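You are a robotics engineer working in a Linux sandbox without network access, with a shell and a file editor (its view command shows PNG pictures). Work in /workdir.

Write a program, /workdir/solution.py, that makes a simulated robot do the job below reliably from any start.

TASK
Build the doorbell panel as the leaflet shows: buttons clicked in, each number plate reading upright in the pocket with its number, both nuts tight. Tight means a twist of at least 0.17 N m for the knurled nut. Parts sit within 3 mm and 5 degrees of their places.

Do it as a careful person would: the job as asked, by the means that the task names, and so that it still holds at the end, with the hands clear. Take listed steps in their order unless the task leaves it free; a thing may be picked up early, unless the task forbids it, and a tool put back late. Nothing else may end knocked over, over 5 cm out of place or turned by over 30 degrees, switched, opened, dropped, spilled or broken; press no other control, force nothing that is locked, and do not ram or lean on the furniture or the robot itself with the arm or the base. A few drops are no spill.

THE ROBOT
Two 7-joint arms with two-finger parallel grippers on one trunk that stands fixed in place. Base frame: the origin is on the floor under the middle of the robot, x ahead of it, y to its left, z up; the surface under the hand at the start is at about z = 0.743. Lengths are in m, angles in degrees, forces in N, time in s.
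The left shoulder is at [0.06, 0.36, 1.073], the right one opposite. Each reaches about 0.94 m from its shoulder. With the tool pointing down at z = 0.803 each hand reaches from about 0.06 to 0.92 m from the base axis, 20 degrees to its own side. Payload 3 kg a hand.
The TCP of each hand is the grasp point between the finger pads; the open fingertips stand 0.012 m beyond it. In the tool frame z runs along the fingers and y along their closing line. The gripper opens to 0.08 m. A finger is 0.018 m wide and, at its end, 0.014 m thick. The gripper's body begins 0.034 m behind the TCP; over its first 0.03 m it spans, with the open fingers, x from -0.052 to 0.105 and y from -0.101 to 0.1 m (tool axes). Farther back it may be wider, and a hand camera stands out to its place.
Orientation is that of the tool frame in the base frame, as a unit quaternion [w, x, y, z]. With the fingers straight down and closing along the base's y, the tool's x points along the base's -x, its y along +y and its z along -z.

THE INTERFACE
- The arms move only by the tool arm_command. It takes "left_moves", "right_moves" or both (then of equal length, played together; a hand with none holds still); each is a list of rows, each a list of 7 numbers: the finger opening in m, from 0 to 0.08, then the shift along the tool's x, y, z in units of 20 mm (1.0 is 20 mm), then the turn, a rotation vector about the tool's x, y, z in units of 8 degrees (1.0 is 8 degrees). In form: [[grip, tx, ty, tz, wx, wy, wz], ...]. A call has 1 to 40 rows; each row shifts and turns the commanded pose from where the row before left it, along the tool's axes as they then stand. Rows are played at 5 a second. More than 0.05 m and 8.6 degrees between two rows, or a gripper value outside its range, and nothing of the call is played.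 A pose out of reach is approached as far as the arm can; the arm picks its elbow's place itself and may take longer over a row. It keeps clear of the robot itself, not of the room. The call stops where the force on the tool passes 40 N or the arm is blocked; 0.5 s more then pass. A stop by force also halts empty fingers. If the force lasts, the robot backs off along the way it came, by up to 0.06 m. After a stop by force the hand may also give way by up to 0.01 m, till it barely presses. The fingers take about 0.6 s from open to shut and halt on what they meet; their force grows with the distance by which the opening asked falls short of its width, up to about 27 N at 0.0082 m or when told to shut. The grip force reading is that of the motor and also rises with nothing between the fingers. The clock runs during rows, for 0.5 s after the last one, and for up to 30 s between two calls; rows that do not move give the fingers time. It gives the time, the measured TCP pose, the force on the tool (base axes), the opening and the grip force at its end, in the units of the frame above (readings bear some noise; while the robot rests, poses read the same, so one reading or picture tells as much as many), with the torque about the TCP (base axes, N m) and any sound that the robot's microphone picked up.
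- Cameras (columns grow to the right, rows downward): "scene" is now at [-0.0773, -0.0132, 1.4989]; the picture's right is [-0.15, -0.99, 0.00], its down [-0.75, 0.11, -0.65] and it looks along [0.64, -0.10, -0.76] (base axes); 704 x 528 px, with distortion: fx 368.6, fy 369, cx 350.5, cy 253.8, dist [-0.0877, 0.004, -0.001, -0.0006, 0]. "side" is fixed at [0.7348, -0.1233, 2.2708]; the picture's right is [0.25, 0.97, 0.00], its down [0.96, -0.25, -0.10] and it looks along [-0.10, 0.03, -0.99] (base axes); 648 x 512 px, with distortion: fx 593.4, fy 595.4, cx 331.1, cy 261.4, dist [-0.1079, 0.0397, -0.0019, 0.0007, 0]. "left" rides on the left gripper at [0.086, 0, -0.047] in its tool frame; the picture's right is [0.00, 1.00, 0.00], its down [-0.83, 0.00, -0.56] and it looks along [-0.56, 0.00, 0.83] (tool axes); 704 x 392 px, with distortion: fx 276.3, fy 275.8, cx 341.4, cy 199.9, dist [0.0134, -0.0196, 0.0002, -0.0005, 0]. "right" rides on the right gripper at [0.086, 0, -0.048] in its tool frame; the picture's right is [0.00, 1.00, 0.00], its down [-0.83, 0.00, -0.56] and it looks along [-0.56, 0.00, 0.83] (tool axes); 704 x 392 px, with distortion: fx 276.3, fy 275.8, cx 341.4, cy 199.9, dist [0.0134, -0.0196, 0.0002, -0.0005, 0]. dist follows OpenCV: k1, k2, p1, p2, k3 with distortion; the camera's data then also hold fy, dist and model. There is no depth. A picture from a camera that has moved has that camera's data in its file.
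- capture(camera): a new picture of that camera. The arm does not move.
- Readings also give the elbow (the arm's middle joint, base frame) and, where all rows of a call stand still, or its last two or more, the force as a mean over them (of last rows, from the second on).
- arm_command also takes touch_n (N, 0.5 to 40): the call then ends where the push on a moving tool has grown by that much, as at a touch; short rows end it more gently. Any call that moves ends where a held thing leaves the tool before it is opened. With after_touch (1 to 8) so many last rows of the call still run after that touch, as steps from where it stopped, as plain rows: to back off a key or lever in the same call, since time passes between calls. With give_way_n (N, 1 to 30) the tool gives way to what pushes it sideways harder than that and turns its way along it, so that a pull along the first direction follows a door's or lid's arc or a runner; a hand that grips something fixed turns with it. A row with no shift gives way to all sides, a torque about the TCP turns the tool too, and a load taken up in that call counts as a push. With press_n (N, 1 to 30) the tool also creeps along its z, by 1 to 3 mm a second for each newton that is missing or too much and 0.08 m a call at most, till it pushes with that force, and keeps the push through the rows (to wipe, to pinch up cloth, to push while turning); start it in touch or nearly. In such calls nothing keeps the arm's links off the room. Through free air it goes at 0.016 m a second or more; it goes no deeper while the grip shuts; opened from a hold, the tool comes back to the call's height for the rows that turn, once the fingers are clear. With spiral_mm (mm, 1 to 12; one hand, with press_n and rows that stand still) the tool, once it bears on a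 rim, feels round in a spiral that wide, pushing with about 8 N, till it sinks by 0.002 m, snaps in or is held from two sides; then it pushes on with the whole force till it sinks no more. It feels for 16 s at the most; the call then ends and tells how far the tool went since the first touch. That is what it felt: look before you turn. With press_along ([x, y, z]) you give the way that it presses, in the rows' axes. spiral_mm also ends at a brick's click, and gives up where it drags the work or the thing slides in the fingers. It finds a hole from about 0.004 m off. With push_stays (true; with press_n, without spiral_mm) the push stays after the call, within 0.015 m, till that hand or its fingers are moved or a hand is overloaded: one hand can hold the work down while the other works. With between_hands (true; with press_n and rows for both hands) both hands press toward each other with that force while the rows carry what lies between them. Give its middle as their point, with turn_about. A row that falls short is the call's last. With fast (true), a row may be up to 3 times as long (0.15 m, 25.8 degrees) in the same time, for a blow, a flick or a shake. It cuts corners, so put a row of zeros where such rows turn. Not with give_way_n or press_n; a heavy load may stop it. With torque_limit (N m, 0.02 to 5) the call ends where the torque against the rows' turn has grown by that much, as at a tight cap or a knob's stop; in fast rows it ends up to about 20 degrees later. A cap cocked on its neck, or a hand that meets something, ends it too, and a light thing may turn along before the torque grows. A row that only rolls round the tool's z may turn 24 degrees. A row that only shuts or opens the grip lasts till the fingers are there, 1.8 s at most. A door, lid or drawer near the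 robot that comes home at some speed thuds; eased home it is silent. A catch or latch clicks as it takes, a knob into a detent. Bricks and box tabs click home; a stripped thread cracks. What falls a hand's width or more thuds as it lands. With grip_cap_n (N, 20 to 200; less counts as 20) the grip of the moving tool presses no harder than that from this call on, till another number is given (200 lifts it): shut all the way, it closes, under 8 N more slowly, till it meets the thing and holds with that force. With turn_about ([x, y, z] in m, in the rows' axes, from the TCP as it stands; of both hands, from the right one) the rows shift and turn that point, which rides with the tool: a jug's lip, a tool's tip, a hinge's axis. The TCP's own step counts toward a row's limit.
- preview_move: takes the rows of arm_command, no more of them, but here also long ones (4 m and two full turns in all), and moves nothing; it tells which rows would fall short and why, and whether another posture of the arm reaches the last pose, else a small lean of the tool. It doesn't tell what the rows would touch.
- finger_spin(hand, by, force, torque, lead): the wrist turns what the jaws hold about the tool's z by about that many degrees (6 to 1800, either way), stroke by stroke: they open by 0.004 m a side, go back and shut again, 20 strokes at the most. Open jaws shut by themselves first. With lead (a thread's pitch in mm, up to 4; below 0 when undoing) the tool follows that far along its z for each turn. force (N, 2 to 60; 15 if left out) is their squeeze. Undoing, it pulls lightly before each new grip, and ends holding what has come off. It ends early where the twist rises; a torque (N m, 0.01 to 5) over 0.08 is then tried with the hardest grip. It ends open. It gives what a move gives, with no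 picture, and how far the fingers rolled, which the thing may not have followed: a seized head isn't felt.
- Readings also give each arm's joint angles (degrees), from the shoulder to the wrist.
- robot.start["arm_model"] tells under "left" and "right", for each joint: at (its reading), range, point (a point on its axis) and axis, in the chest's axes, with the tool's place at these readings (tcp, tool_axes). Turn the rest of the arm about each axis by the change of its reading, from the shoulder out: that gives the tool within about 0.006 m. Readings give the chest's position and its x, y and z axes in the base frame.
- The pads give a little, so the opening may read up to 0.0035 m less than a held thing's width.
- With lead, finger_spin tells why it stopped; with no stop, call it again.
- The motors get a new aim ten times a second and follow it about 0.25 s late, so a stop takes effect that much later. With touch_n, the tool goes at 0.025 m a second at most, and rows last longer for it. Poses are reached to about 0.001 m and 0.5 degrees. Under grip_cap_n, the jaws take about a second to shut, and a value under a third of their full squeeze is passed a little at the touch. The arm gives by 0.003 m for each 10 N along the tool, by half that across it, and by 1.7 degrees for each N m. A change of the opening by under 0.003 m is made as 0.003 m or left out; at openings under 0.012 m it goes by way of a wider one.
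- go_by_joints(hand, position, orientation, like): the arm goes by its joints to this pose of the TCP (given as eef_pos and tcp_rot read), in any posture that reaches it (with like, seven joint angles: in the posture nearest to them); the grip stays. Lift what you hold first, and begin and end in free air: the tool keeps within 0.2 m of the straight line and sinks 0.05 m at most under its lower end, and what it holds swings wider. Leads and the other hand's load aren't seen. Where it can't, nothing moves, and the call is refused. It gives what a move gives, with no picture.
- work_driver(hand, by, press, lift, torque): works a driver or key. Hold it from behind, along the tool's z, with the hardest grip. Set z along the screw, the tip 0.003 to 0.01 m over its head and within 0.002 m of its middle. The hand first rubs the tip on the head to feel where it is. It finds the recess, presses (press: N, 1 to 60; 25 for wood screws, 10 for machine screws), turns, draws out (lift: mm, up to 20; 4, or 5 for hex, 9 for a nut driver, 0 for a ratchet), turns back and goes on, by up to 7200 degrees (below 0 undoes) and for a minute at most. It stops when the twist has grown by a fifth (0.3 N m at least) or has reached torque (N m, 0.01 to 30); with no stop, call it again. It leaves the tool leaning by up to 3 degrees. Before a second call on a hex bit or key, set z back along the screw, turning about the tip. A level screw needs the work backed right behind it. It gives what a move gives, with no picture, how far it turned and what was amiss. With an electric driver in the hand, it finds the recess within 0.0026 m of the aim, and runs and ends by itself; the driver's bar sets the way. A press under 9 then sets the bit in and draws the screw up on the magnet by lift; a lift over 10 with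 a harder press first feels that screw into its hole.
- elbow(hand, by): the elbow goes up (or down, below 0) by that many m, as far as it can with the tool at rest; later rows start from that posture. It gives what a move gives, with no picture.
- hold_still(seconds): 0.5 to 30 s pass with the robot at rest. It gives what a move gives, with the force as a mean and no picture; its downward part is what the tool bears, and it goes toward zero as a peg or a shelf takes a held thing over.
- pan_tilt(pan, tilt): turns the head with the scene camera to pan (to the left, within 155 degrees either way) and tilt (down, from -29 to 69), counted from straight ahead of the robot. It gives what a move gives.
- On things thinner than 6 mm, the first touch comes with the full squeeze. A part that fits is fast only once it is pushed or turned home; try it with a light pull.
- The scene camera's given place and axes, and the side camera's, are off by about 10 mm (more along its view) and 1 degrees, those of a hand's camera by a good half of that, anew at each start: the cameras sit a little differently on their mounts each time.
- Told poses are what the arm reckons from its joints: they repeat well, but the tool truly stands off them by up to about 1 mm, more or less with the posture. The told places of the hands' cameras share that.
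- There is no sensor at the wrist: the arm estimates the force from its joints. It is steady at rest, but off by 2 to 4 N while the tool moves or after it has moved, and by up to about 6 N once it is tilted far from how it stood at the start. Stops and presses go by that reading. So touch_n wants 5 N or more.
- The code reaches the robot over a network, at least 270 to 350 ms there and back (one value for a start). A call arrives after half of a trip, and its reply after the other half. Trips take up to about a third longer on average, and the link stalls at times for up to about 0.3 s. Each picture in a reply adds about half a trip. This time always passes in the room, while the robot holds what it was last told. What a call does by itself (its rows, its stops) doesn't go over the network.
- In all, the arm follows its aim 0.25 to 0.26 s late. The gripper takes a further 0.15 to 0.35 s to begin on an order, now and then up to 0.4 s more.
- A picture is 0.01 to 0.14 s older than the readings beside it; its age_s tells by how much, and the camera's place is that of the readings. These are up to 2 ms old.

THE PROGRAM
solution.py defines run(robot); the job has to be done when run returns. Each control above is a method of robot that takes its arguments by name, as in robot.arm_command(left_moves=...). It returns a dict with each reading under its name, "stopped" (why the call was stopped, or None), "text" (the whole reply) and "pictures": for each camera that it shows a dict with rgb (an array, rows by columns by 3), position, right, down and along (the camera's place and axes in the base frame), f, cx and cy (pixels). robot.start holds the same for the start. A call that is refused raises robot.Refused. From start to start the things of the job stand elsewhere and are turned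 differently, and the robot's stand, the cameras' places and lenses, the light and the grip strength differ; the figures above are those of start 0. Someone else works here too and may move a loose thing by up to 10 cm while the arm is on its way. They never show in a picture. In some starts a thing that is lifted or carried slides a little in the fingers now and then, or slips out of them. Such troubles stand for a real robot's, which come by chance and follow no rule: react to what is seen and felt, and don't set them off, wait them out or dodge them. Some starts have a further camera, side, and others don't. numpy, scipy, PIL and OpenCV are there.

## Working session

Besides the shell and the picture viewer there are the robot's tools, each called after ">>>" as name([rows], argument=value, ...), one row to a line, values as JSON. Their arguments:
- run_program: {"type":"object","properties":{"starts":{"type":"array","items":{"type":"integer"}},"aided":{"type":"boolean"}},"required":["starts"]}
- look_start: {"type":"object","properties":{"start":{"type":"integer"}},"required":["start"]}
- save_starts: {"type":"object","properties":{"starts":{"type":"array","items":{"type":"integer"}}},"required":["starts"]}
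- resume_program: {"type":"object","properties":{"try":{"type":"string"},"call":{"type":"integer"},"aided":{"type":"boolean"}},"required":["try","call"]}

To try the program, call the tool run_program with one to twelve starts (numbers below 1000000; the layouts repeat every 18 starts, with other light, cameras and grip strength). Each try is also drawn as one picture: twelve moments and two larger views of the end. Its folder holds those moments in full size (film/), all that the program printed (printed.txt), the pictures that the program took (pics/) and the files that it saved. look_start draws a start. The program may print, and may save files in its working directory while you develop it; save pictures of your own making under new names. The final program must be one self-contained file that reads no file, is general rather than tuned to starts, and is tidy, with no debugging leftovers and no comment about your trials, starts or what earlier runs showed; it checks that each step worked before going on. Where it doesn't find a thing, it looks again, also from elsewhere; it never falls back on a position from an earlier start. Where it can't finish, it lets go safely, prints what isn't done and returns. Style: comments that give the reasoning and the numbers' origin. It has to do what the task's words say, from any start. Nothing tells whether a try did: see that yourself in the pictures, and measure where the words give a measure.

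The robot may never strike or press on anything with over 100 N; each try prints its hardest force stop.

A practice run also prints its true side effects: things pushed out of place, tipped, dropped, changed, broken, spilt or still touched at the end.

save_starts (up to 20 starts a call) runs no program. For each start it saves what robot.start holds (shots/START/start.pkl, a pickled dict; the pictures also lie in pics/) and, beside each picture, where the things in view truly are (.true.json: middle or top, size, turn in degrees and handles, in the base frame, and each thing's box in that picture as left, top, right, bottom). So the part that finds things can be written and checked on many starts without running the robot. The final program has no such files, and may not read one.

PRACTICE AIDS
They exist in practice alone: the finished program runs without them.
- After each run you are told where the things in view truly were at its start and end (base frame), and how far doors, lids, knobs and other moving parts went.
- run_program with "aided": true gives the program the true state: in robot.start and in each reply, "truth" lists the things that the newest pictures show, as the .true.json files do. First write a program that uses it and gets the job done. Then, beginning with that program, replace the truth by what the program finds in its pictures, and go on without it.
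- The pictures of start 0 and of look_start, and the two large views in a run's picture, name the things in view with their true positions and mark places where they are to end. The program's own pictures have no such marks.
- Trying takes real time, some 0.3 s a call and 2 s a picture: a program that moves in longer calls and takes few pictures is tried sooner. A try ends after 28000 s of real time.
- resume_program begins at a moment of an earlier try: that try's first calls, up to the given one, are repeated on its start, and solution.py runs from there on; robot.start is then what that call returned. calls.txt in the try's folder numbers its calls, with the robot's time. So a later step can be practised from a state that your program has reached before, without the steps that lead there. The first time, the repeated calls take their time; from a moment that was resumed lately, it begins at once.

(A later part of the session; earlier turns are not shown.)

>>> run_program(starts=[200,201,202,203,204,205,206,207,208,209,210,211], aided=true)

```text
start 200: the program ran to its end; ended at 1495 s after 583 calls; force stops 1, the hardest at 65 N; side effects: none; picture: runs/029_start200/film.png
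truly, at the start (base frame, m): round speaker middle [0.435, -0.186, 0.747], turned -7.0 degrees; number plate middle [0.652, -0.406, 0.738], turned 76.0 degrees; number plate middle [0.526, -0.372, 0.745], turned 46.0 degrees; number plate middle [0.719, -0.18, 0.747], turned 21.0 degrees; number plate middle [0.554, -0.168, 0.747], turned -89.0 degrees; number plate middle [0.709, -0.371, 0.743], turned -122.0 degrees; number plate middle [0.513, -0.254, 0.747], turned -105.0 degrees; number plate middle [0.465, -0.427, 0.738], turned 92.0 degrees; number plate middle [0.604, -0.232, 0.747], turned -134.0 degrees; face plate middle [0.464, 0.349, 0.751], turned -85.0 degrees; bell button middle [0.681, 0.428, 0.748], turned -20.0 degrees; bell button middle [0.677, 0.483, 0.748], turned -104.0 degrees; bell button middle [0.699, 0.275, 0.748], turned 48.0 degrees; bell button middle [0.518, 0.525, 0.739], turned 91.0 degrees; bell button middle [0.56, 0.438, 0.748], turned 18.0 degrees; bell button middle [0.63, 0.497, 0.748], turned -35.0 degrees
truly, at the end (base frame, m): round speaker middle [0.624, 0.142, 0.771], turned 0.0 degrees; number plate middle [0.649, 0.064, 0.771], turned -85.0 degrees; number plate middle [0.613, 0.061, 0.771], turned -85.0 degrees; number plate middle [0.576, 0.058, 0.771], turned -85.0 degrees; number plate middle [0.541, 0.055, 0.771], turned -85.0 degrees; number plate middle [0.657, -0.028, 0.771], turned -85.0 degrees; number plate middle [0.621, -0.032, 0.771], turned -85.0 degrees; number plate middle [0.584, -0.035, 0.771], turned -85.0 degrees; number plate middle [0.548, -0.038, 0.771], turned -85.0 degrees; face plate middle [0.596, 0.051, 0.781], turned -85.0 degrees; bell button middle [0.653, 0.009, 0.773], turned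 -54.0 degrees; bell button middle [0.545, 0.0, 0.773], turned -163.0 degrees; bell button middle [0.609, 0.099, 0.773], turned 109.0 degrees; bell button middle [0.617, 0.006, 0.773], turned 3.0 degrees; bell button middle [0.537, 0.093, 0.773], turned -19.0 degrees; bell button middle [0.581, 0.003, 0.773], turned -86.0 degrees
real 2543 cpu 66 sim 1494 calls 583

start 201: the program ran to its end; ended at 2032 s after 802 calls; force stops 2, the hardest at 46 N; side effects: none; picture: runs/029_start201/film.png
truly, at the start (base frame, m): round speaker middle [0.556, -0.555, 0.738], turned 11.0 degrees; number plate middle [0.736, -0.55, 0.741], turned 179.0 degrees; number plate middle [0.757, -0.326, 0.747], turned -67.0 degrees; number plate middle [0.518, -0.344, 0.747], turned 70.0 degrees; number plate middle [0.677, -0.446, 0.747], turned -132.0 degrees; number plate middle [0.615, -0.463, 0.747], turned 49.0 degrees; number plate middle [0.669, -0.524, 0.746], turned -56.0 degrees; number plate middle [0.589, -0.339, 0.747], turned -18.0 degrees; number plate middle [0.672, -0.385, 0.747], turned -152.0 degrees; face plate middle [0.627, 0.209, 0.751], turned -97.0 degrees; bell button middle [0.803, 0.229, 0.749], turned 165.0 degrees; bell button middle [0.739, 0.211, 0.749], turned -133.0 degrees; bell button middle [0.783, 0.416, 0.74], turned -114.0 degrees; bell button middle [0.806, 0.191, 0.749], turned 42.0 degrees; bell button middle [0.841, 0.193, 0.749], turned -88.0 degrees; bell button middle [0.766, 0.355, 0.738], turned 174.0 degrees
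truly, at the end (base frame, m): round speaker middle [0.741, -0.026, 0.771], turned 61.0 degrees; number plate middle [0.75, -0.107, 0.771], turned -97.0 degrees; number plate middle [0.714, -0.103, 0.771], turned -97.0 degrees; number plate middle [0.679, -0.099, 0.771], turned -96.0 degrees; number plate middle [0.643, -0.095, 0.771], turned -96.0 degrees; number plate middle [0.739, -0.199, 0.771], turned -97.0 degrees; number plate middle [0.704, -0.195, 0.771], turned -96.0 degrees; number plate middle [0.669, -0.191, 0.771], turned -96.0 degrees; number plate middle [0.632, -0.187, 0.771], turned -96.0 degrees; face plate middle [0.696, -0.109, 0.781], turned -96.0 degrees; bell button middle [0.744, -0.161, 0.773], turned 121.0 degrees; bell button middle [0.719, -0.065, 0.773], turned -85.0 degrees; bell button middle [0.637, -0.149, 0.773], turned 126.0 degrees; bell button middle [0.683, -0.061, 0.773], turned 47.0 degrees; bell button middle [0.647, -0.057, 0.773], turned -110.0 degrees; bell button middle [0.672, -0.153, 0.773], turned -104.0 degrees
real 3097 cpu 159 sim 2031 calls 802

start 202: the program ran to its end; ended at 1807 s after 653 calls; force stops 1, the hardest at 40 N; side effects: none; picture: runs/029_start202/film.png
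truly, at the start (base frame, m): round speaker middle [0.442, -0.099, 0.754], turned -174.0 degrees; number plate middle [0.65, -0.095, 0.754], turned 79.0 degrees; number plate middle [0.695, -0.269, 0.754], turned -170.0 degrees; number plate middle [0.721, -0.188, 0.754], turned 29.0 degrees; number plate middle [0.443, -0.182, 0.754], turned 23.0 degrees; number plate middle [0.506, -0.295, 0.754], turned -104.0 degrees; number plate middle [0.721, -0.073, 0.754], turned 162.0 degrees; number plate middle [0.449, -0.292, 0.754], turned 178.0 degrees; number plate middle [0.67, -0.361, 0.745], turned -46.0 degrees; face plate middle [0.465, 0.416, 0.758], turned -87.0 degrees; bell button middle [0.631, 0.437, 0.756], turned -112.0 degrees; bell button middle [0.688, 0.512, 0.756], turned -28.0 degrees; bell button middle [0.689, 0.397, 0.756], turned -48.0 degrees; bell button middle [0.571, 0.38, 0.756], turned 48.0 degrees; bell button middle [0.643, 0.471, 0.756], turned -120.0 degrees; bell button middle [0.571, 0.563, 0.756], turned 129.0 degrees
truly, at the end (base frame, m): round speaker middle [0.617, 0.204, 0.778], turned -166.0 degrees; number plate middle [0.64, 0.125, 0.778], turned -87.0 degrees; number plate middle [0.604, 0.123, 0.778], turned -87.0 degrees; number plate middle [0.568, 0.121, 0.778], turned -87.0 degrees; number plate middle [0.531, 0.12, 0.778], turned -87.0 degrees; number plate middle [0.645, 0.032, 0.778], turned -87.0 degrees; number plate middle [0.609, 0.03, 0.778], turned -87.0 degrees; number plate middle [0.573, 0.029, 0.778], turned -87.0 degrees; number plate middle [0.536, 0.027, 0.778], turned -87.0 degrees; face plate middle [0.586, 0.114, 0.788], turned -87.0 degrees; bell button middle [0.53, 0.158, 0.78], turned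 -169.0 degrees; bell button middle [0.606, 0.068, 0.78], turned -75.0 degrees; bell button middle [0.566, 0.159, 0.78], turned -104.0 degrees; bell button middle [0.638, 0.163, 0.78], turned 4.0 degrees; bell button middle [0.642, 0.07, 0.78], turned -164.0 degrees; bell button middle [0.57, 0.066, 0.78], turned -118.0 degrees
real 3007 cpu 67 sim 1807 calls 653

start 203: the program ran to its end; ended at 1418 s after 547 calls; force stops 1, the hardest at 75 N; side effects: none; picture: runs/029_start203/film.png
truly, at the start (base frame, m): round speaker middle [0.612, -0.442, 0.758], turned 153.0 degrees; number plate middle [0.652, -0.302, 0.767], turned 172.0 degrees; number plate middle [0.542, -0.321, 0.767], turned 163.0 degrees; number plate middle [0.811, -0.23, 0.767], turned -156.0 degrees; number plate middle [0.762, -0.359, 0.767], turned -132.0 degrees; number plate middle [0.518, -0.173, 0.767], turned -79.0 degrees; number plate middle [0.796, -0.144, 0.767], turned -135.0 degrees; number plate middle [0.549, -0.257, 0.767], turned -89.0 degrees; number plate middle [0.677, -0.21, 0.767], turned 64.0 degrees; face plate middle [0.526, 0.336, 0.771], turned -84.0 degrees; bell button middle [0.704, 0.414, 0.768], turned 99.0 degrees; bell button middle [0.703, 0.373, 0.768], turned 89.0 degrees; bell button middle [0.71, 0.31, 0.768], turned 29.0 degrees; bell button middle [0.757, 0.309, 0.768], turned -108.0 degrees; bell button middle [0.632, 0.463, 0.768], turned 95.0 degrees; bell button middle [0.741, 0.424, 0.768], turned 36.0 degrees
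truly, at the end (base frame, m): number plate middle [0.717, 0.055, 0.791], turned -84.0 degrees; number plate middle [0.681, 0.052, 0.791], turned -83.0 degrees; number plate middle [0.645, 0.048, 0.791], turned -84.0 degrees; number plate middle [0.609, 0.044, 0.791], turned -84.0 degrees; number plate middle [0.726, -0.037, 0.791], turned -84.0 degrees; number plate middle [0.691, -0.041, 0.791], turned -84.0 degrees; number plate middle [0.655, -0.045, 0.791], turned -84.0 degrees; number plate middle [0.619, -0.049, 0.791], turned -84.0 degrees; face plate middle [0.664, 0.041, 0.801], turned -84.0 degrees; bell button middle [0.723, 0.001, 0.792], turned 63.0 degrees; bell button middle [0.605, 0.082, 0.792], turned 32.0 degrees; bell button middle [0.713, 0.093, 0.792], turned -7.0 degrees; bell button middle [0.641, 0.085, 0.792], turned -134.0 degrees; bell button middle [0.687, -0.003, 0.792], turned 60.0 degrees; bell button middle [0.651, -0.007, 0.792], turned -11.0 degrees; bell button middle [0.615, -0.011, 0.792], turned 167.0 degrees
real 2433 cpu 45 sim 1418 calls 547

start 204: the program ran to its end; ended at 1734 s after 701 calls; force stops 1, the hardest at 40 N; side effects: none; picture: runs/029_start204/film.png
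truly, at the start (base frame, m): round speaker middle [0.62, -0.293, 0.747], turned 92.0 degrees; number plate middle [0.53, -0.201, 0.747], turned -90.0 degrees; number plate middle [0.69, -0.253, 0.747], turned 83.0 degrees; number plate middle [0.737, -0.362, 0.747], turned -96.0 degrees; number plate middle [0.613, -0.223, 0.747], turned -79.0 degrees; number plate middle [0.815, -0.276, 0.747], turned 101.0 degrees; number plate middle [0.575, -0.474, 0.738], turned -2.0 degrees; number plate middle [0.544, -0.291, 0.747], turned -160.0 degrees; number plate middle [0.669, -0.386, 0.747], turned -114.0 degrees; face plate middle [0.555, 0.311, 0.751], turned -85.0 degrees; bell button middle [0.702, 0.387, 0.749], turned -22.0 degrees; bell button middle [0.661, 0.336, 0.749], turned -99.0 degrees; bell button middle [0.793, 0.414, 0.738], turned 95.0 degrees; bell button middle [0.688, 0.264, 0.749], turned -10.0 degrees; bell button middle [0.718, 0.445, 0.749], turned -86.0 degrees; bell button middle [0.742, 0.351, 0.749], turned -85.0 degrees
truly, at the end (base frame, m): round speaker middle [0.714, 0.103, 0.771], turned -97.0 degrees; number plate middle [0.738, 0.025, 0.771], turned -85.0 degrees; number plate middle [0.702, 0.022, 0.771], turned -86.0 degrees; number plate middle [0.666, 0.02, 0.771], turned -86.0 degrees; number plate middle [0.63, 0.016, 0.771], turned -86.0 degrees; number plate middle [0.745, -0.068, 0.771], turned -86.0 degrees; number plate middle [0.709, -0.07, 0.771], turned -85.0 degrees; number plate middle [0.674, -0.073, 0.771], turned -85.0 degrees; number plate middle [0.638, -0.076, 0.771], turned -85.0 degrees; face plate middle [0.684, 0.012, 0.781], turned -86.0 degrees; bell button middle [0.707, -0.032, 0.773],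 turned -55.0 degrees; bell button middle [0.628, 0.055, 0.773], turned -123.0 degrees; bell button middle [0.635, -0.038, 0.773], turned 146.0 degrees; bell button middle [0.735, 0.063, 0.773], turned -33.0 degrees; bell button middle [0.671, -0.035, 0.773], turned -137.0 degrees; bell button middle [0.743, -0.029, 0.773], turned -106.0 degrees
real 2772 cpu 91 sim 1734 calls 701

start 205: the program ran to its end; ended at 1421 s after 570 calls; force stops 1, the hardest at 40 N; side effects: none; picture: runs/029_start205/film.png
truly, at the start (base frame, m): round speaker middle [0.468, -0.359, 0.761], turned 72.0 degrees; number plate middle [0.642, -0.36, 0.761], turned -102.0 degrees; number plate middle [0.591, -0.307, 0.761], turned 126.0 degrees; number plate middle [0.538, -0.282, 0.761], turned 103.0 degrees; number plate middle [0.695, -0.25, 0.761], turned 82.0 degrees; number plate middle [0.69, -0.364, 0.761], turned 90.0 degrees; number plate middle [0.708, -0.437, 0.761], turned 145.0 degrees; number plate middle [0.523, -0.471, 0.752], turned 69.0 degrees; number plate middle [0.444, -0.45, 0.757], turned 46.0 degrees; face plate middle [0.551, 0.283, 0.765], turned -93.0 degrees; bell button middle [0.767, 0.356, 0.763], turned -18.0 degrees; bell button middle [0.665, 0.329, 0.763], turned 46.0 degrees; bell button middle [0.698, 0.222, 0.763], turned -123.0 degrees; bell button middle [0.748, 0.229, 0.763], turned -134.0 degrees; bell button middle [0.74, 0.411, 0.763], turned -95.0 degrees; bell button middle [0.679, 0.365, 0.763], turned 0.0 degrees
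truly, at the end (base frame, m): round speaker middle [0.681, 0.056, 0.785], turned 104.0 degrees; number plate middle [0.695, -0.025, 0.785], turned -93.0 degrees; number plate middle [0.658, -0.023, 0.785], turned -93.0 degrees; number plate middle [0.622, -0.021, 0.785], turned -93.0 degrees; number plate middle [0.586, -0.019, 0.785], turned -93.0 degrees; number plate middle [0.689, -0.117, 0.785], turned -94.0 degrees; number plate middle [0.653, -0.116, 0.785], turned -93.0 degrees; number plate middle [0.617, -0.114, 0.785], turned -93.0 degrees; number plate middle [0.581, -0.112, 0.785], turned -93.0 degrees; face plate middle [0.641, -0.03, 0.795], turned -93.0 degrees; bell button middle [0.619, -0.075, 0.787], turned -59.0 degrees; bell button middle [0.589, 0.02, 0.787], turned -10.0 degrees; bell button middle [0.66, 0.015, 0.787], turned -80.0 degrees; bell button middle [0.624, 0.017, 0.787], turned -159.0 degrees; bell button middle [0.583, -0.073, 0.787], turned -131.0 degrees; bell button middle [0.655, -0.078, 0.787], turned -27.0 degrees
real 2494 cpu 51 sim 1421 calls 570

start 206: the program ran to its end; ended at 1663 s after 659 calls; force stops 0; side effects: none; picture: runs/029_start206/film.png
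truly, at the start (base frame, m): round speaker middle [0.554, -0.151, 0.754], turned -3.0 degrees; number plate middle [0.492, -0.339, 0.754], turned -118.0 degrees; number plate middle [0.562, -0.222, 0.754], turned 146.0 degrees; number plate middle [0.75, -0.247, 0.754], turned 7.0 degrees; number plate middle [0.712, -0.352, 0.751], turned -128.0 degrees; number plate middle [0.762, -0.184, 0.754], turned 71.0 degrees; number plate middle [0.682, -0.169, 0.754], turned -74.0 degrees; number plate middle [0.629, -0.409, 0.745], turned 131.0 degrees; number plate middle [0.776, -0.331, 0.754], turned 72.0 degrees; face plate middle [0.545, 0.375, 0.758], turned -89.0 degrees; bell button middle [0.789, 0.412, 0.744], turned -88.0 degrees; bell button middle [0.695, 0.392, 0.755], turned 92.0 degrees; bell button middle [0.707, 0.326, 0.755], turned -16.0 degrees; bell button middle [0.673, 0.574, 0.746], turned 23.0 degrees; bell button middle [0.727, 0.474, 0.755], turned -24.0 degrees; bell button middle [0.693, 0.467, 0.755], turned -66.0 degrees
truly, at the end (base frame, m): round speaker middle [0.688, 0.157, 0.778], turned 26.0 degrees; number plate middle [0.707, 0.077, 0.778], turned -89.0 degrees; number plate middle [0.671, 0.077, 0.778], turned -89.0 degrees; number plate middle [0.635, 0.076, 0.778], turned -89.0 degrees; number plate middle [0.599, 0.076, 0.778], turned -90.0 degrees; number plate middle [0.708, -0.015, 0.778], turned -89.0 degrees; number plate middle [0.672, -0.016, 0.778], turned -89.0 degrees; number plate middle [0.636, -0.016, 0.778], turned -89.0 degrees; number plate middle [0.601, -0.017, 0.778], turned -89.0 degrees; face plate middle [0.654, 0.069, 0.788], turned -89.0 degrees; bell button middle [0.672, 0.022, 0.779],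 turned -168.0 degrees; bell button middle [0.634, 0.114, 0.779], turned 67.0 degrees; bell button middle [0.706, 0.115, 0.779], turned -54.0 degrees; bell button middle [0.6, 0.021, 0.779], turned -68.0 degrees; bell button middle [0.636, 0.021, 0.779], turned -68.0 degrees; bell button middle [0.708, 0.022, 0.779], turned -104.0 degrees
real 2656 cpu 89 sim 1662 calls 659

start 207: the program ran to its end; ended at 1756 s after 702 calls; force stops 0; side effects: none; picture: runs/029_start207/film.png
truly, at the start (base frame, m): round speaker middle [0.776, -0.231, 0.76], turned 58.0 degrees; number plate middle [0.774, -0.061, 0.76], turned 100.0 degrees; number plate middle [0.817, -0.017, 0.76], turned -84.0 degrees; number plate middle [0.616, -0.121, 0.76], turned -110.0 degrees; number plate middle [0.667, -0.065, 0.76], turned -78.0 degrees; number plate middle [0.685, -0.171, 0.76], turned 152.0 degrees; number plate middle [0.872, -0.073, 0.76], turned -80.0 degrees; number plate middle [0.678, -0.296, 0.751], turned -36.0 degrees; number plate middle [0.867, -0.003, 0.76], turned 115.0 degrees; face plate middle [0.594, 0.468, 0.764], turned -84.0 degrees; bell button middle [0.727, 0.53, 0.761], turned 85.0 degrees; bell button middle [0.713, 0.613, 0.761], turned 67.0 degrees; bell button middle [0.705, 0.458, 0.761], turned -51.0 degrees; bell button middle [0.718, 0.396, 0.761], turned -81.0 degrees; bell button middle [0.811, 0.544, 0.761], turned 154.0 degrees; bell button middle [0.693, 0.522, 0.761], turned -174.0 degrees
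truly, at the end (base frame, m): round speaker middle [0.757, 0.263, 0.784], turned 105.0 degrees; number plate middle [0.784, 0.186, 0.784], turned -84.0 degrees; number plate middle [0.748, 0.182, 0.784], turned -84.0 degrees; number plate middle [0.712, 0.178, 0.784], turned -84.0 degrees; number plate middle [0.676, 0.173, 0.784], turned -83.0 degrees; number plate middle [0.794, 0.093, 0.784], turned -84.0 degrees; number plate middle [0.758, 0.089, 0.784], turned -84.0 degrees; number plate middle [0.723, 0.085, 0.784], turned -84.0 degrees; number plate middle [0.687, 0.081, 0.784], turned -83.0 degrees; face plate middle [0.731, 0.171, 0.794], turned -84.0 degrees; bell button middle [0.79, 0.131, 0.785], turned 53.0 degrees; bell button middle [0.719, 0.123, 0.785], turned 22.0 degrees; bell button middle [0.744, 0.219, 0.785], turned -13.0 degrees; bell button middle [0.78, 0.223, 0.785], turned -121.0 degrees; bell button middle [0.754, 0.127, 0.785], turned 112.0 degrees; bell button middle [0.672, 0.211, 0.785], turned 165.0 degrees
real 2803 cpu 95 sim 1756 calls 702

start 208: the program ran to its end; ended at 1532 s after 626 calls; force stops 2, the hardest at 40 N; side effects: none; picture: runs/029_start208/film.png
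truly, at the start (base frame, m): round speaker middle [0.586, -0.277, 0.763], turned -157.0 degrees; number plate middle [0.784, -0.362, 0.763], turned 14.0 degrees; number plate middle [0.66, -0.217, 0.763], turned -80.0 degrees; number plate middle [0.732, -0.356, 0.763], turned 103.0 degrees; number plate middle [0.526, -0.33, 0.763], turned 9.0 degrees; number plate middle [0.534, -0.21, 0.763], turned -95.0 degrees; number plate middle [0.728, -0.219, 0.763], turned 22.0 degrees; number plate middle [0.613, -0.368, 0.763], turned 126.0 degrees; number plate middle [0.753, -0.444, 0.754], turned -53.0 degrees; face plate middle [0.528, 0.308, 0.767], turned -83.0 degrees; bell button middle [0.638, 0.452, 0.765], turned 179.0 degrees; bell button middle [0.639, 0.334, 0.765], turned 4.0 degrees; bell button middle [0.698, 0.492, 0.756], turned 150.0 degrees; bell button middle [0.783, 0.29, 0.754], turned -86.0 degrees; bell button middle [0.704, 0.357, 0.765], turned -104.0 degrees; bell button middle [0.729, 0.457, 0.765], turned -67.0 degrees
truly, at the end (base frame, m): round speaker middle [0.694, 0.105, 0.787], turned -130.0 degrees; number plate middle [0.721, 0.028, 0.787], turned -83.0 degrees; number plate middle [0.685, 0.024, 0.787], turned -83.0 degrees; number plate middle [0.649, 0.02, 0.787], turned -83.0 degrees; number plate middle [0.614, 0.015, 0.787], turned -83.0 degrees; number plate middle [0.732, -0.064, 0.787], turned -83.0 degrees; number plate middle [0.696, -0.068, 0.787], turned -83.0 degrees; number plate middle [0.66, -0.073, 0.787], turned -83.0 degrees; number plate middle [0.624, -0.077, 0.787], turned -83.0 degrees; face plate middle [0.668, 0.013, 0.797], turned -83.0 degrees; bell button middle [0.692, -0.03, 0.789], turned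 135.0 degrees; bell button middle [0.681, 0.062, 0.789], turned 63.0 degrees; bell button middle [0.62, -0.039, 0.789], turned 173.0 degrees; bell button middle [0.609, 0.054, 0.789], turned -105.0 degrees; bell button middle [0.727, -0.026, 0.789], turned -119.0 degrees; bell button middle [0.656, -0.035, 0.789], turned -114.0 degrees
real 2570 cpu 57 sim 1532 calls 626

start 209: the program ran to its end; ended at 794 s after 377 calls; force stops 0; side effects: none; picture: runs/029_start209/film.png
truly, at the start (base frame, m): round speaker middle [0.417, -0.288, 0.763], turned -87.0 degrees; number plate middle [0.475, -0.521, 0.754], turned -95.0 degrees; number plate middle [0.525, -0.288, 0.763], turned -93.0 degrees; number plate middle [0.655, -0.391, 0.763], turned -29.0 degrees; number plate middle [0.446, -0.437, 0.763], turned 125.0 degrees; number plate middle [0.414, -0.524, 0.754], turned 45.0 degrees; number plate middle [0.607, -0.308, 0.763], turned 124.0 degrees; number plate middle [0.579, -0.395, 0.763], turned -85.0 degrees; number plate middle [0.586, -0.472, 0.763], turned -163.0 degrees; face plate middle [0.511, 0.254, 0.767], turned -96.0 degrees; bell button middle [0.619, 0.276, 0.765], turned -127.0 degrees; bell button middle [0.657, 0.356, 0.765], turned 119.0 degrees; bell button middle [0.727, 0.157, 0.765], turned 151.0 degrees; bell button middle [0.675, 0.224, 0.765], turned 2.0 degrees; bell button middle [0.725, 0.36, 0.765], turned -74.0 degrees; bell button middle [0.669, 0.269, 0.765], turned 147.0 degrees
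truly, at the end (base frame, m): round speaker middle [0.63, 0.021, 0.787], turned -65.0 degrees; number plate middle [0.641, -0.06, 0.787], turned -96.0 degrees; number plate middle [0.605, -0.057, 0.787], turned -96.0 degrees; number plate middle [0.569, -0.053, 0.787], turned -96.0 degrees; number plate middle [0.532, -0.049, 0.787], turned -96.0 degrees; number plate middle [0.414, -0.526, 0.754], turned 45.0 degrees; number plate middle [0.607, -0.308, 0.763], turned 124.0 degrees; number plate middle [0.579, -0.395, 0.763], turned -85.0 degrees; number plate middle [0.586, -0.472, 0.763], turned -163.0 degrees; face plate middle [0.511, 0.254, 0.767], turned -96.0 degrees; bell button middle [0.572, -0.015, 0.789], turned -155.0 degrees; bell button middle [0.598, -0.111, 0.789], turned 87.0 degrees; bell button middle [0.644, -0.023, 0.789], turned 129.0 degrees; bell button middle [0.608, -0.019, 0.789], turned 47.0 degrees; bell button middle [0.563, -0.108, 0.789], turned -109.0 degrees; bell button middle [0.537, -0.011, 0.789], turned 114.0 degrees
Stopped: the right arm finds no clear way. Not fitted: plate 5, plate 6, plate 7, plate 8, face plate, nut, nut.
The right hand stays over the bench: the right arm finds no clear way.
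real 1233 cpu 60 sim 794 calls 377

start 210: the program ran to its end; ended at 1505 s after 567 calls; force stops 1, the hardest at 40 N; side effects: none; picture: runs/029_start210/film.png
truly, at the start (base frame, m): round speaker middle [0.396, -0.16, 0.761], turned 60.0 degrees; number plate middle [0.552, -0.428, 0.752], turned -142.0 degrees; number plate middle [0.619, -0.363, 0.761], turned -76.0 degrees; number plate middle [0.68, -0.256, 0.761], turned 76.0 degrees; number plate middle [0.601, -0.269, 0.761], turned -148.0 degrees; number plate middle [0.557, -0.16, 0.761], turned -175.0 degrees; number plate middle [0.711, -0.172, 0.761], turned -120.0 degrees; number plate middle [0.444, -0.355, 0.761], turned -150.0 degrees; number plate middle [0.49, -0.239, 0.761], turned -165.0 degrees; face plate middle [0.499, 0.342, 0.765], turned -92.0 degrees; bell button middle [0.732, 0.477, 0.762], turned -113.0 degrees; bell button middle [0.655, 0.364, 0.762], turned -126.0 degrees; bell button middle [0.666, 0.315, 0.762], turned -61.0 degrees; bell button middle [0.711, 0.246, 0.762], turned 96.0 degrees; bell button middle [0.692, 0.419, 0.762], turned -92.0 degrees; bell button middle [0.649, 0.414, 0.762], turned 163.0 degrees
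truly, at the end (base frame, m): round speaker middle [0.633, 0.117, 0.785], turned 76.0 degrees; number plate middle [0.649, 0.037, 0.785], turned -92.0 degrees; number plate middle [0.613, 0.039, 0.785], turned -92.0 degrees; number plate middle [0.577, 0.04, 0.785], turned -92.0 degrees; number plate middle [0.541, 0.041, 0.785], turned -92.0 degrees; number plate middle [0.646, -0.056, 0.785], turned -92.0 degrees; number plate middle [0.611, -0.054, 0.785], turned -92.0 degrees; number plate middle [0.575, -0.053, 0.785], turned -92.0 degrees; number plate middle [0.539, -0.052, 0.785], turned -92.0 degrees; face plate middle [0.595, 0.031, 0.795], turned -92.0 degrees; bell button middle [0.576, -0.015, 0.786], turned -147.0 degrees; bell button middle [0.578, 0.077, 0.786], turned -154.0 degrees; bell button middle [0.614, 0.077, 0.786], turned -23.0 degrees; bell button middle [0.65, 0.076, 0.786], turned 80.0 degrees; bell button middle [0.612, -0.016, 0.786], turned -133.0 degrees; bell button middle [0.542, 0.078, 0.786], turned 119.0 degrees
real 2543 cpu 54 sim 1505 calls 567

start 211: the program ran to its end; ended at 1961 s after 797 calls; force stops 0; side effects: none; picture: runs/029_start211/film.png
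truly, at the start (base frame, m): round speaker middle [0.448, -0.179, 0.765], turned 119.0 degrees; number plate middle [0.654, -0.41, 0.76], turned -153.0 degrees; number plate middle [0.558, -0.218, 0.765], turned -171.0 degrees; number plate middle [0.732, -0.242, 0.765], turned 129.0 degrees; number plate middle [0.447, -0.285, 0.765], turned 109.0 degrees; number plate middle [0.634, -0.238, 0.765], turned 148.0 degrees; number plate middle [0.544, -0.405, 0.763], turned 52.0 degrees; number plate middle [0.55, -0.297, 0.765], turned 153.0 degrees; number plate middle [0.716, -0.398, 0.763], turned -52.0 degrees; face plate middle [0.484, 0.321, 0.769], turned -88.0 degrees; bell button middle [0.599, 0.408, 0.767], turned -19.0 degrees; bell button middle [0.593, 0.483, 0.756], turned 2.0 degrees; bell button middle [0.705, 0.295, 0.767], turned -161.0 degrees; bell button middle [0.634, 0.297, 0.767], turned 65.0 degrees; bell button middle [0.711, 0.367, 0.767], turned -126.0 degrees; bell button middle [0.633, 0.374, 0.767], turned 175.0 degrees
truly, at the end (base frame, m): round speaker middle [0.633, 0.107, 0.789], turned 125.0 degrees; number plate middle [0.653, 0.028, 0.789], turned -88.0 degrees; number plate middle [0.617, 0.026, 0.789], turned -88.0 degrees; number plate middle [0.581, 0.025, 0.789], turned -88.0 degrees; number plate middle [0.545, 0.024, 0.789], turned -88.0 degrees; number plate middle [0.656, -0.065, 0.789], turned -88.0 degrees; number plate middle [0.62, -0.067, 0.789], turned -88.0 degrees; number plate middle [0.584, -0.068, 0.789], turned -88.0 degrees; number plate middle [0.548, -0.069, 0.789], turned -88.0 degrees; face plate middle [0.599, 0.018, 0.799], turned -88.0 degrees; bell button middle [0.619, -0.029, 0.791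], turned -57.0 degrees; bell button middle [0.547, -0.031, 0.791], turned 115.0 degrees; bell button middle [0.544, 0.062, 0.791], turned 173.0 degrees; bell button middle [0.58, 0.063, 0.791], turned 38.0 degrees; bell button middle [0.583, -0.03, 0.791], turned -167.0 degrees; bell button middle [0.655, -0.028, 0.791], turned 140.0 degrees
real 3004 cpu 127 sim 1961 calls 797
```

```bash
cd /workdir; python3 dev/report.py 029 2>&1 | cut -c1-900
```

```text
029_start200 snaps 8  |5 !fingers didn't close on button@186 !button isn't where it was@191 |15 F40@434 |17 slip-0.5 |18 spin1060 spin1060 TW+38 |19 spin1080 spin1080 TW+19
029_start201 snaps 8  |6 F40@266 !fingers met something on their way to button@267 !button slipped out of fingers@287 !button slipped out of fingers@325 F40@357 |7 !button slipped out of fingers@395 |17 slip0.0 slip2.0 |18 spin1060 spin1060 TW+59 |19 !nut slipped out of fingers@753 spin1070 spin1070 TW+29
029_start202 snaps 8  |3 !fingers didn't close on button@147 !button isn't where it was@152 |7 !button slipped out of fingers@244 |15 F40@474 |17 slip0.5 |18 spin1060 spin1050 TW-80 spin1050 TW-80 spin870 TW-80 spin752 TW+34 |19 spin1070 spin1070 TW+19
029_start203 snaps 8  |12 slip-0.5 |16 F40@399 |17 slip0.0 slip0.0 |18 spin1060 spin1060 TW-80 spin612 TW+10 |19 spin1070 spin1070 TW+37
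029_start204 snaps 8  |11 F40@447 |17 slip-0.5 slip0.0 sp0>0.7 |18 P(1.0,0.6,-0.1) slip-0.5 sp1.5>-1.0 spin1050 spin1050 TW+70 |19 P(1.4,0.1,0.1) slip0.0 spin1070 spin1070 TW+16
029_start205 snaps 8  |12 F40@327 |17 slip0.5 slip0.5 sp0>10.5 sp0>7.2 sp0>6.8 sp0>6.8 !face plate doesn't go into its place@445 P(0.4,0.9,-0.1) slip0.5 |18 spin1060 spin1060 TW+35 |19 spin1080 spin1080 TW-80 spin159 TW+1
029_start206 snaps 8  |1 gone button [-0.2605  0.1179@101 |17 slip-0.5 slip0.0 sp0>-0.1 |18 P(0.5,0.3,-0.0) spin1170 spin994 TW+3 |19 spin1070 spin1070 TW+41
029_start207 snaps 8  |17 slip-0.5 slip0.5 sp0>10.4 sp0>10.4 sp0>10.3 sp0>10.3 !face plate doesn't go into its place@569 P(0.9,0.8,-0.1) slip0.0 |18 spin1170 spin1039 P(1.9,-0.5,0.5) TW+4 |19 spin1150 spin1045 TW+25
029_start208 snaps 8  |0 slip-1.0 |9 F40@354 |10 slip0.0 |16 slip0.0 F40@503 |17 slip0.0 slip0.0 sp0>8.7 sp0>7.8 sp0>7.3 sp0>0.6 |18 P(1.9,0.2,0.1) spin1060 spin1060 TW+46 |19 spin1070 spin1070 TW+32
029_start209 snaps 8  |12 slip-2.0 sp1.5>0.8 |13 P(0.0,2.1,-0.1) NOWAY here 0.022 there 0.008@374 !right arm finds no clear way@374 NOWAY here 0.022 there 0.008@374 !right arm finds no clear way@374 NOWAY here 0.022 there 0.008@374 !right arm finds no clear way@374 NOWAY here 0.022 there 0.008@374 !right arm finds no clear way@374 NOWAY here 0.022 there 0.008@374 !right arm finds no clear way@374 NOWAY here 0.022 there 0.008@374 !right arm finds no clear way@374 NOWAY here 0.022 there 0.008@374 !right arm finds no clear way@374 NOWAY here 0.022 there 0.008@374 !right arm finds no clear way@374 NOWAY here 0.022 there 0.008@374 !right arm finds no clear way@374 NOWAY here 0.026 there 0.070@376
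029_start210 snaps 8  |3 F40@157 |17 slip-0.5 slip0.0 sp0>0.4 |18 P(0.8,1.0,0.0) spin1170 spin1050 TW-80 spin313 TW+35 |19 spin1080 spin1080 TW+26
029_start211 snaps 8  |1 !button has been moved@105 !button isn't where it was@110 slip-0.5 |2 !button slipped out of fingers@149 |8 slip-0.5 |9 !plate 1 slipped out of fingers@434 !plate 1 slipped out of fingers@450 slip3.0 |17 slip4.0 |18 !nut slipped out of fingers@693 spin1070 spin1070 TW+62 |19 !nut slipped out of fingers@747 spin1080 spin1080 TW+41
```

```bash
cd /workdir && cat dev/seg.sh; for a in "200 430 436" "203 395 401" "202 470 476" "204 443 449" "205 323 329" "208 350 356" "208 499 505" "210 153 159" "201 263 268" "201 354 359"; do set -- $a; echo "--- $1"; bash dev/seg.sh 029_start$1 $2 $3 330; done
```

```text
#!/bin/bash
# seg.sh run from to [width]: a stretch of a trace, shortened
awk -v a=$2 -v b=$3 '/^\[/{n=substr($1,2)+0} n>=a && n<=b' /workdir/runs/$1/trace.txt | sed -E "s/arm_command//; s/'[a-z]*_moves': //; s/ +/ /g; s/; the commanded pose (is now the measured one|now lies.*got)//; s/the force on the tool changed by as much as was asked/touch/; s/ \((left|right) hand\)//; s/'hand': //" | ( [ -z "$Q" ] && sed -E "s/q \[[^]]*\]//" || cat ) | cut -c1-${4:-200}
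--- 200
[430 903s] inspect plate 7 2 [ 466.2 -170.9 -31. ] tilt 0 q 0.84 [(1.3, 0), (1.25, 0), (1.06, 180), (1.22, 1)]
[430 903s] legibility -0.7132447941539347
[430 903s] PLAN plate 7 right ('stage', -3, 0, np.float64(0.06))
[431 908s] {11} [0.4656, -0.4272, 0.7755] F [-1.7, 0.5, -2.2] gap 0.06 0.1  | 
[432 908s] last look edge 0.82 colour 0.78
[433 911s] {5, 'touch_n': 8} [0.4656, -0.4274, 0.7473] F [-2.1, 0.5, -0.5] gap 0.06 0.1  | 
[433 911s] at grasp [0.0159 0.031 0.326 ] 8
[434 912s] {1} [0.4651, -0.427, 0.748] F [-1.9, 0.1, -0.1] gap 0.0455 34.2  | {'stopped in row 1': 'the force on the tool passed its limit at 65 N (the readings are from after the stop)'}
[435 914s] {4} [0.4652, -0.4269, 0.7676] F [-0.5, 0.2, -0.6] gap 0.0455 35.0  | 
[435 914s] set down [ 0.02 -0.17 -0.0132] heading -180 tilt 0
[436 923s] {32} [0.4295, 0.0167, 0.7716] F [-0.5, -0.3, -1.3] gap 0.0455 34.1  | 
--- 203
[395 785s] inspect plate 8 2 [252. -15. -21.9] tilt 0 q 0.88 [(1.33, 0), (1.34, 0), (1.0, 180), (1.28, 1)]
[395 785s] legibility -0.5879794000365322
[395 785s] PLAN plate 8 right ('stage', 58, 0, np.float64(0.0325))
[396 790s] {13} [0.6769, -0.2097, 0.8032] F [-1.5, 0.6, -0.5] gap 0.0328 0.1  | 
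[397 790s] last look edge 0.78 colour 0.68
[398 792s] {5, 'touch_n': 8} [0.6778, -0.2102, 0.7761] F [-0.4, -0.6, -0.2] gap 0.0328 0.1  | 
[398 792s] at grasp [0.4014 0.7296 0.6741] 8
[399 794s] {1} [0.6775, -0.21, 0.7769] F [-0.8, 0.4, -0.5] gap 0.0174 26.1  | {'stopped in row 1': 'the force on the tool passed its limit at 75 N (the readings are from after the stop)'}
[400 796s] {4} [0.6781, -0.2095, 0.7969] F [0.5, -1.3, -1.6] gap 0.0173 25.7  | 
[400 796s] set down [ 0.02 -0.145 -0.0127] heading -40 tilt 0
[401 801s] {20} [0.5224, 0.0059, 0.7909] F [-0.7, -1.8, 0.4] gap 0.0173 25.8  | 
--- 202
[470 967s] {4} [0.4486, -0.2907, 0.786] F [-0.1, -1.8, -0.4] gap 0.0173 29.7  | 
[471 971s] {19} [0.5724, 0.0283, 0.8206] F [0.8, -0.8, 1.3] gap 0.0173 30.2  | 
[472 973s] {4} [0.5723, 0.0293, 0.8059] F [0.1, -1.8, 0.0] gap 0.0173 29.7  | 
[473 976s] {10, 'touch_n': 6} [0.5729, 0.0298, 0.7898] F [0.6, -1.1, 1.4] gap 0.0173 29.2  | {'stopped in row 10': "touch"}
[473 976s] inserted plate 7 short -0.0 [-0.5131 0.5199]
[474 977s] {1} [0.573, 0.0299, 0.7895] F [0.0, -0.3, -0.4] gap 0.0221 0.0  | {'stopped in row 1': 'the force on the tool passed its limit at 40 N (the readings are from after the stop)'}
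[475 979s] {4} [0.5726, 0.0297, 0.809] F [-0.1, -1.2, 0.1] gap 0.0221 0.1  | 
[476 980s] {1} [0.5727, 0.0297, 0.8089] F [0.0, -1.3, 0.2] gap 0.0 22.2  | 
--- 204
[443 925s] {4} [0.7368, -0.362, 0.7783] F [-0.6, -0.3, 0.9] gap 0.0171 31.6  | 
[444 930s] {20} [0.6651, 0.02, 0.8149] F [-3.2, -0.9, -0.1] gap 0.0171 32.1  | 
[445 932s] {4} [0.6663, 0.02, 0.7989] F [-1.6, -0.7, 1.5] gap 0.0171 32.4  | 
[446 935s] {10, 'touch_n': 6} [0.6667, 0.0201, 0.7825] F [-2.4, -0.3, 3.9] gap 0.0171 32.5  | 
[446 935s] inserted plate 3 short -0.7 [-0.1939 0.7419]
[447 937s] {1} [0.6672, 0.0201, 0.7827] F [-2.6, 1.1, 1.2] gap 0.0221 0.1  | {'stopped in row 1': 'the force on the tool passed its limit at 40 N (the readings are from after the stop)'}
[448 939s] {4} [0.6663, 0.0198, 0.8015] F [-1.8, -0.5, 1.3] gap 0.0221 0.1  | 
[449 940s] {1} [0.6662, 0.0199, 0.8014] F [-1.8, -0.6, 1.3] gap 0.0 23.7  | 
--- 205
[323 624s] {4} [0.6961, -0.25, 0.7926] F [0.0, -1.4, -1.0] gap 0.0171 28.9  | 
[324 631s] {29} [0.5859, -0.0197, 0.829] F [-0.2, -1.3, 0.6] gap 0.0171 29.1  | 
[325 633s] {4} [0.5859, -0.0183, 0.8125] F [-0.7, -0.3, 1.2] gap 0.0171 29.0  | 
[326 636s] {10, 'touch_n': 6} [0.5868, -0.0188, 0.7972] F [-0.3, 0.8, 1.0] gap 0.0171 29.0  | {'stopped in row 10': "touch"}
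[326 636s] inserted plate 4 short 0.0 [0.1044 0.4132]
[327 637s] {1} [0.5869, -0.0186, 0.797] F [1.7, 0.5, 0.1] gap 0.0221 0.0  | {'stopped in row 1': 'the force on the tool passed its limit at 40 N (the readings are from after the stop)'}
[328 638s] {4} [0.5864, -0.0185, 0.8155] F [-0.9, 0.7, -1.1] gap 0.0221 0.1  | 
[329 640s] {1} [0.5863, -0.0185, 0.8154] F [-0.9, 0.7, -1.0] gap 0.0 22.6  | 
--- 208
[350 704s] {8, 'touch_n': 24} [0.6209, -0.0385, 0.81] F [-8.0, 5.1, 35.8] gap 0.0 33.9  | {'heard': 'snap'}
[350 704s] top 24 [ 1.0549 0.818 -0.0857] snap
[351 705s] {4} [0.6183, -0.0365, 0.8107] F [1.4, -0.5, 0.0] gap 0.0 34.3  | 
[352 707s] {4} [0.6216, -0.0382, 0.8295] F [-1.3, 1.0, -0.5] gap 0.0 33.9  | 
[352 707s] === STEP 9 plate 1
[353 708s] {2} [0.6204, -0.0391, 0.8415] F [-0.9, 1.2, -1.4] gap 0.0 33.7  | 
[354 710s] go_by_joints {'left'} [0.5982, -0.0314, 0.7985] F [0.9, -2.4, 0.5] gap 0.0099 0.1  | {'stopped': 'the force on the tool passed its limit at 40 N (the readings are from after the stop)'}
[355 714s] {16} [0.3947, 0.4183, 1.0232] F [1.6, -0.2, -0.2] gap 0.0 0.0  | 
[356 718s] {13} [0.8137, -0.369, 0.8495] F [-1.0, -2.8, 0.6] gap 0.08 0.1  | 
--- 208
[499 1013s] SLIP 0.0 [0. 0. 0. 0. 0. 0.]
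[500 1015s] {3} [0.6236, -0.0749, 0.8156] F [0.0, -1.3, 1.0] gap 0.017 44.1  | 
[501 1018s] {10, 'touch_n': 10} [0.6248, -0.0758, 0.7996] F [-3.9, -4.8, 9.5] gap 0.017 44.3  | 
[501 1018s] inserted plate 8 short 0.3 [0.3953 0.8188]
[502 1020s] {1} [0.6248, -0.0758, 0.7997] F [-0.3, -2.9, 1.3] gap 0.0221 0.1  | 
[503 1021s] {5} [0.6248, -0.0757, 0.7975] F [1.4, -2.1, 0.2] gap 0.0221 0.2  | {'stopped in row 2': 'the force on the tool passed its limit at 40 N (the readings are from after the stop)'}
[504 1023s] {4} [0.6243, -0.0757, 0.8171] F [-0.4, -1.0, 0.2] gap 0.0221 0.1  | 
[505 1024s] {1} [0.6239, -0.0755, 0.8168] F [2.3, -2.3, 0.3] gap 0.0 34.0  | 
--- 210
[153 303s] {1} [0.5786, 0.0786, 0.818] F [1.2, -0.9, 0.5] gap 0.0 19.6  | 
[154 304s] {3} [0.5785, 0.0791, 0.8165] F [1.4, -1.9, 0.9] gap 0.0 19.6  | 
[155 306s] {8, 'touch_n': 6} [0.5785, 0.0788, 0.8094] F [0.3, -2.7, 1.0] gap 0.0 19.1  | {'stopped in row 6': "touch"}
[155 306s] top 6 [0.0558 0.1979 1.9301] None
[156 308s] {7, 'touch_n': 15} [0.5789, 0.0785, 0.8093] F [1.5, -1.7, 4.6] gap 0.0 19.5  | {'stopped in row 6': "touch"}
[156 308s] top 15 [0.3439 0.6066 1.8302] None
[157 310s] {8, 'touch_n': 24} [0.5797, 0.0777, 0.8075] F [0.8, -1.2, -0.1] gap 0.0101 0.0  | {'heard': 'snap', 'stopped in row 7': 'the force on the tool passed its limit at 40 N (the readings are from after the stop)'}
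[157 310s] top 24 [1.1207 1.4297 0.0304] snap
[158 312s] {4} [0.5795, 0.0782, 0.8274] F [-0.6, -1.8, 0.3] gap 0.0 0.1  | 
[158 312s] === STEP 4 button
[159 316s] {12} [0.6968, 0.3888, 0.8368] F [-0.2, -2.8, 1.1] gap 0.0799 0.0  | 
--- 201
[263 562s] {40} [0.8664, 0.2811, 0.8282] F [-0.4, 1.1, 1.6] gap 0.0306 0.1  | 
[264 564s] {5} [0.8672, 0.2812, 0.7744] F [0.0, 1.5, 2.0] gap 0.0306 0.0  | 
[265 564s] last look edge 0.70 colour 0.64
[266 566s] {5, 'touch_n': 8} [0.8734, 0.2797, 0.7548] F [-2.9, 1.3, 2.4] gap 0.0306 0.0  | {'stopped in row 5': 'the force on the tool passed its limit at 40 N (the readings are from after the stop)'}
[267 568s] {3, 'touch_n': 10} [0.8743, 0.2801, 0.7545] F [-2.2, 0.5, 3.0] gap 0.0306 0.1  | {'stopped in row 3': "touch"}
[267 568s] at grasp [ 0.7996 -1.8741 6.059 ] 10
[267 568s] TROUBLE the fingers met something on their way to the button
[268 570s] {5} [0.8746, 0.2796, 0.7843] F [-0.3, 1.5, 1.8] gap 0.0306 0.1  | 
--- 201
[354 779s] {8, 'touch_n': 6} [0.71, -0.1567, 0.796] F [-0.7, 1.2, 1.9] gap 0.0 31.7  | {'stopped in row 7': "touch"}
[354 779s] top 6 [0.0623 0.5824 1.5648] None
[355 781s] {7, 'touch_n': 15} [0.7112, -0.1561, 0.7947] F [-1.0, 0.5, 15.6] gap 0.0 32.0  | 
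[355 781s] top 15 [-0.6714 1.7046 0.2639] None
[356 784s] {7, 'touch_n': 24} [0.7113, -0.1563, 0.7944] F [-6.2, -3.6, 37.1] gap 0.0 32.0  | 
[356 784s] top 24 [-0.5295 1.9145 0.0349] None
[357 785s] {9, 'touch_n': 32} [0.7116, -0.1571, 0.7946] F [-4.5, -1.0, 6.6] gap 0.0 31.5  | {'heard': 'snap', 'stopped in row 4': 'the force on the tool passed its limit at 46 N (the readings are from after the stop)'}
[357 785s] top 32 [0.2141 2.3742 0.2867] snap
[358 787s] {4} [0.711, -0.1565, 0.8134] F [0.2, 0.4, -1.7] gap 0.0 0.0  | 
[358 787s] === STEP 7 button
[359 793s] {14} [0.3896, -0.4477, 1.0238] F [0.9, 0.8, 0.0] gap 0.0 0.1  | 
```

```bash
cd /workdir && Q=1 bash dev/seg.sh 029_start209 360 377 520 | awk '!s[$0]++'
```

```text
[360 736s] {8, 'touch_n': 6} [0.5308, -0.0491, 0.8071] F [0.7, -0.1, 0.9] gap 0.0 27.8 q [30, 28, 4, 124, -4, 28, -48] | {'stopped in row 7': "touch"}
[360 736s] top 6 [0.3019 0.2724 0.5987] None
[361 737s] {4} [0.5306, -0.0494, 0.827] F [-1.6, 0.5, -0.4] gap 0.0 27.5 q [29, 26, 4, 124, -3, 30, -48] | 
[361 737s] === STEP 13 plate 5
[362 742s] {17} [0.6245, -0.0917, 0.9495] F [0.8, 0.5, -1.3] gap 0.0799 0.0 q [30, 31, -9, 91, 14, 77, 22] | 
[364 745s] {4} [0.6222, -0.0914, 0.8848] F [1.7, 0.5, 1.4] gap 0.0799 0.2 q [31, 33, -8, 98, 13, 63, 22] | 
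[365 745s] PANEL [ 0.0168 2.0858 0.0246 -0.0002 -0.0002 -0.1151]
[366 749s] {14} [0.4411, -0.5015, 0.8386] F [0.3, 0.3, 1.2] gap 0.0799 0.1 q [13, 6, -32, 155, -22, 20, -14] | 
[368 752s] {10} [0.4473, -0.4934, 0.8679] F [-1.4, 1.6, -0.9] gap 0.0799 0.1 q [18, 4, -32, 148, -26, 40, 32] | 
[369 752s] inspect plate 5 2 [ 476.6 -120.9 -30.7] tilt 0 q 0.78 [(1.23, 0), (1.21, 0), (0.93, 180), (1.17, 0)]
[369 752s] legibility -0.7137116796651111
[369 752s] PLAN plate 5 right ('stage', -39, 8, np.float64(0.06))
[370 758s] {15} [0.4113, -0.5218, 0.7891] F [-0.2, -0.7, -1.3] gap 0.0598 0.1 q [-9, 15, -13, 161, 3, -2, 21] | 
[371 758s] last look edge 0.77 colour 0.70
[372 761s] {5, 'touch_n': 8} [0.4141, -0.5232, 0.762] F [1.9, 2.0, -0.2] gap 0.0598 0.1 q [-14, 21, -8, 158, 3, -7, 21] | 
[372 761s] at grasp [-0.6345 -0.2978 0.2442] 8
[373 763s] {1} [0.4141, -0.5231, 0.7621] F [1.9, 2.0, -0.4] gap 0.0469 36.2 q [-14, 21, -8, 158, 3, -7, 21] | 
[374 765s] {4} [0.4143, -0.5254, 0.7816] F [0.4, 1.3, -0.3] gap 0.0469 36.0 q [-12, 17, -11, 160, 3, -3, 20] | 
[374 765s] set down [ 0.02 -0.145 -0.0128] heading 140 tilt 2
[374 765s] NOWAY here 0.022 there 0.008 spare -0.016 box5 -0.008 row 3/26 sphere 8 at [ 0.55 -0.17 0.14] | box2 0.008 row 4/5 sphere 72 at [ 0.07 -0.06 0.02] from [ 0.4765 -0.1209 -0.0022] to [ 0.02 -0.145 0.0022] [-12. 17. -11. 160. 3. -3. 20.] [array([ 38., 22., 0., 139., 18., 20., -113.]), array([ 82., 30., -40., 136., 54., 31., -137.]), array([-10., 31., 40., 138., -36., 23., -74.])] -39.196223528287724 140.0
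[374 765s] TROUBLE the right arm finds no clear way
[375 786s] {5, 'touch_n': 10} [0.4141, -0.5252, 0.7622] F [1.3, 0.4, 0.8] gap 0.0469 35.6 q [-14, 21, -8, 158, 3, -7, 20] | 
[376 788s] {1} [0.4142, -0.5252, 0.7622] F [1.5, 0.1, -0.5] gap 0.0517 0.0 q [-14, 21, -8, 158, 3, -7, 20] | 
[376 788s] NOWAY here 0.026 there 0.070 spare -0.024 box5 -0.009 row 4/12 sphere 8 at [ 0.55 -0.17 0.13] | box7 0.070 row 2/3 sphere 34 at [ 0.46 -0.18 0.29] from [ 0.478 -0.1208 -0.0221] to [ 0.374 -0.1511 0.2389] [-14. 21. -8. 158. 3. -7. 20.] [array([-10., -34., 0., 159., 0., 55., -0.]), array([ 31., -44., -40., 158., -30., 62., 24.]), array([-51., -44., 40., 157., 30., 62., -24.])] -39.27518682312413 -4.118143501378737
[377 794s] {10, 'touch_n': 10} [0.4148, -0.5255, 0.8418] F [0.9, 0.3, -1.0] gap 0.0517 0.1 q [3, 3, -29, 162, -10, 8, 29] | 
```

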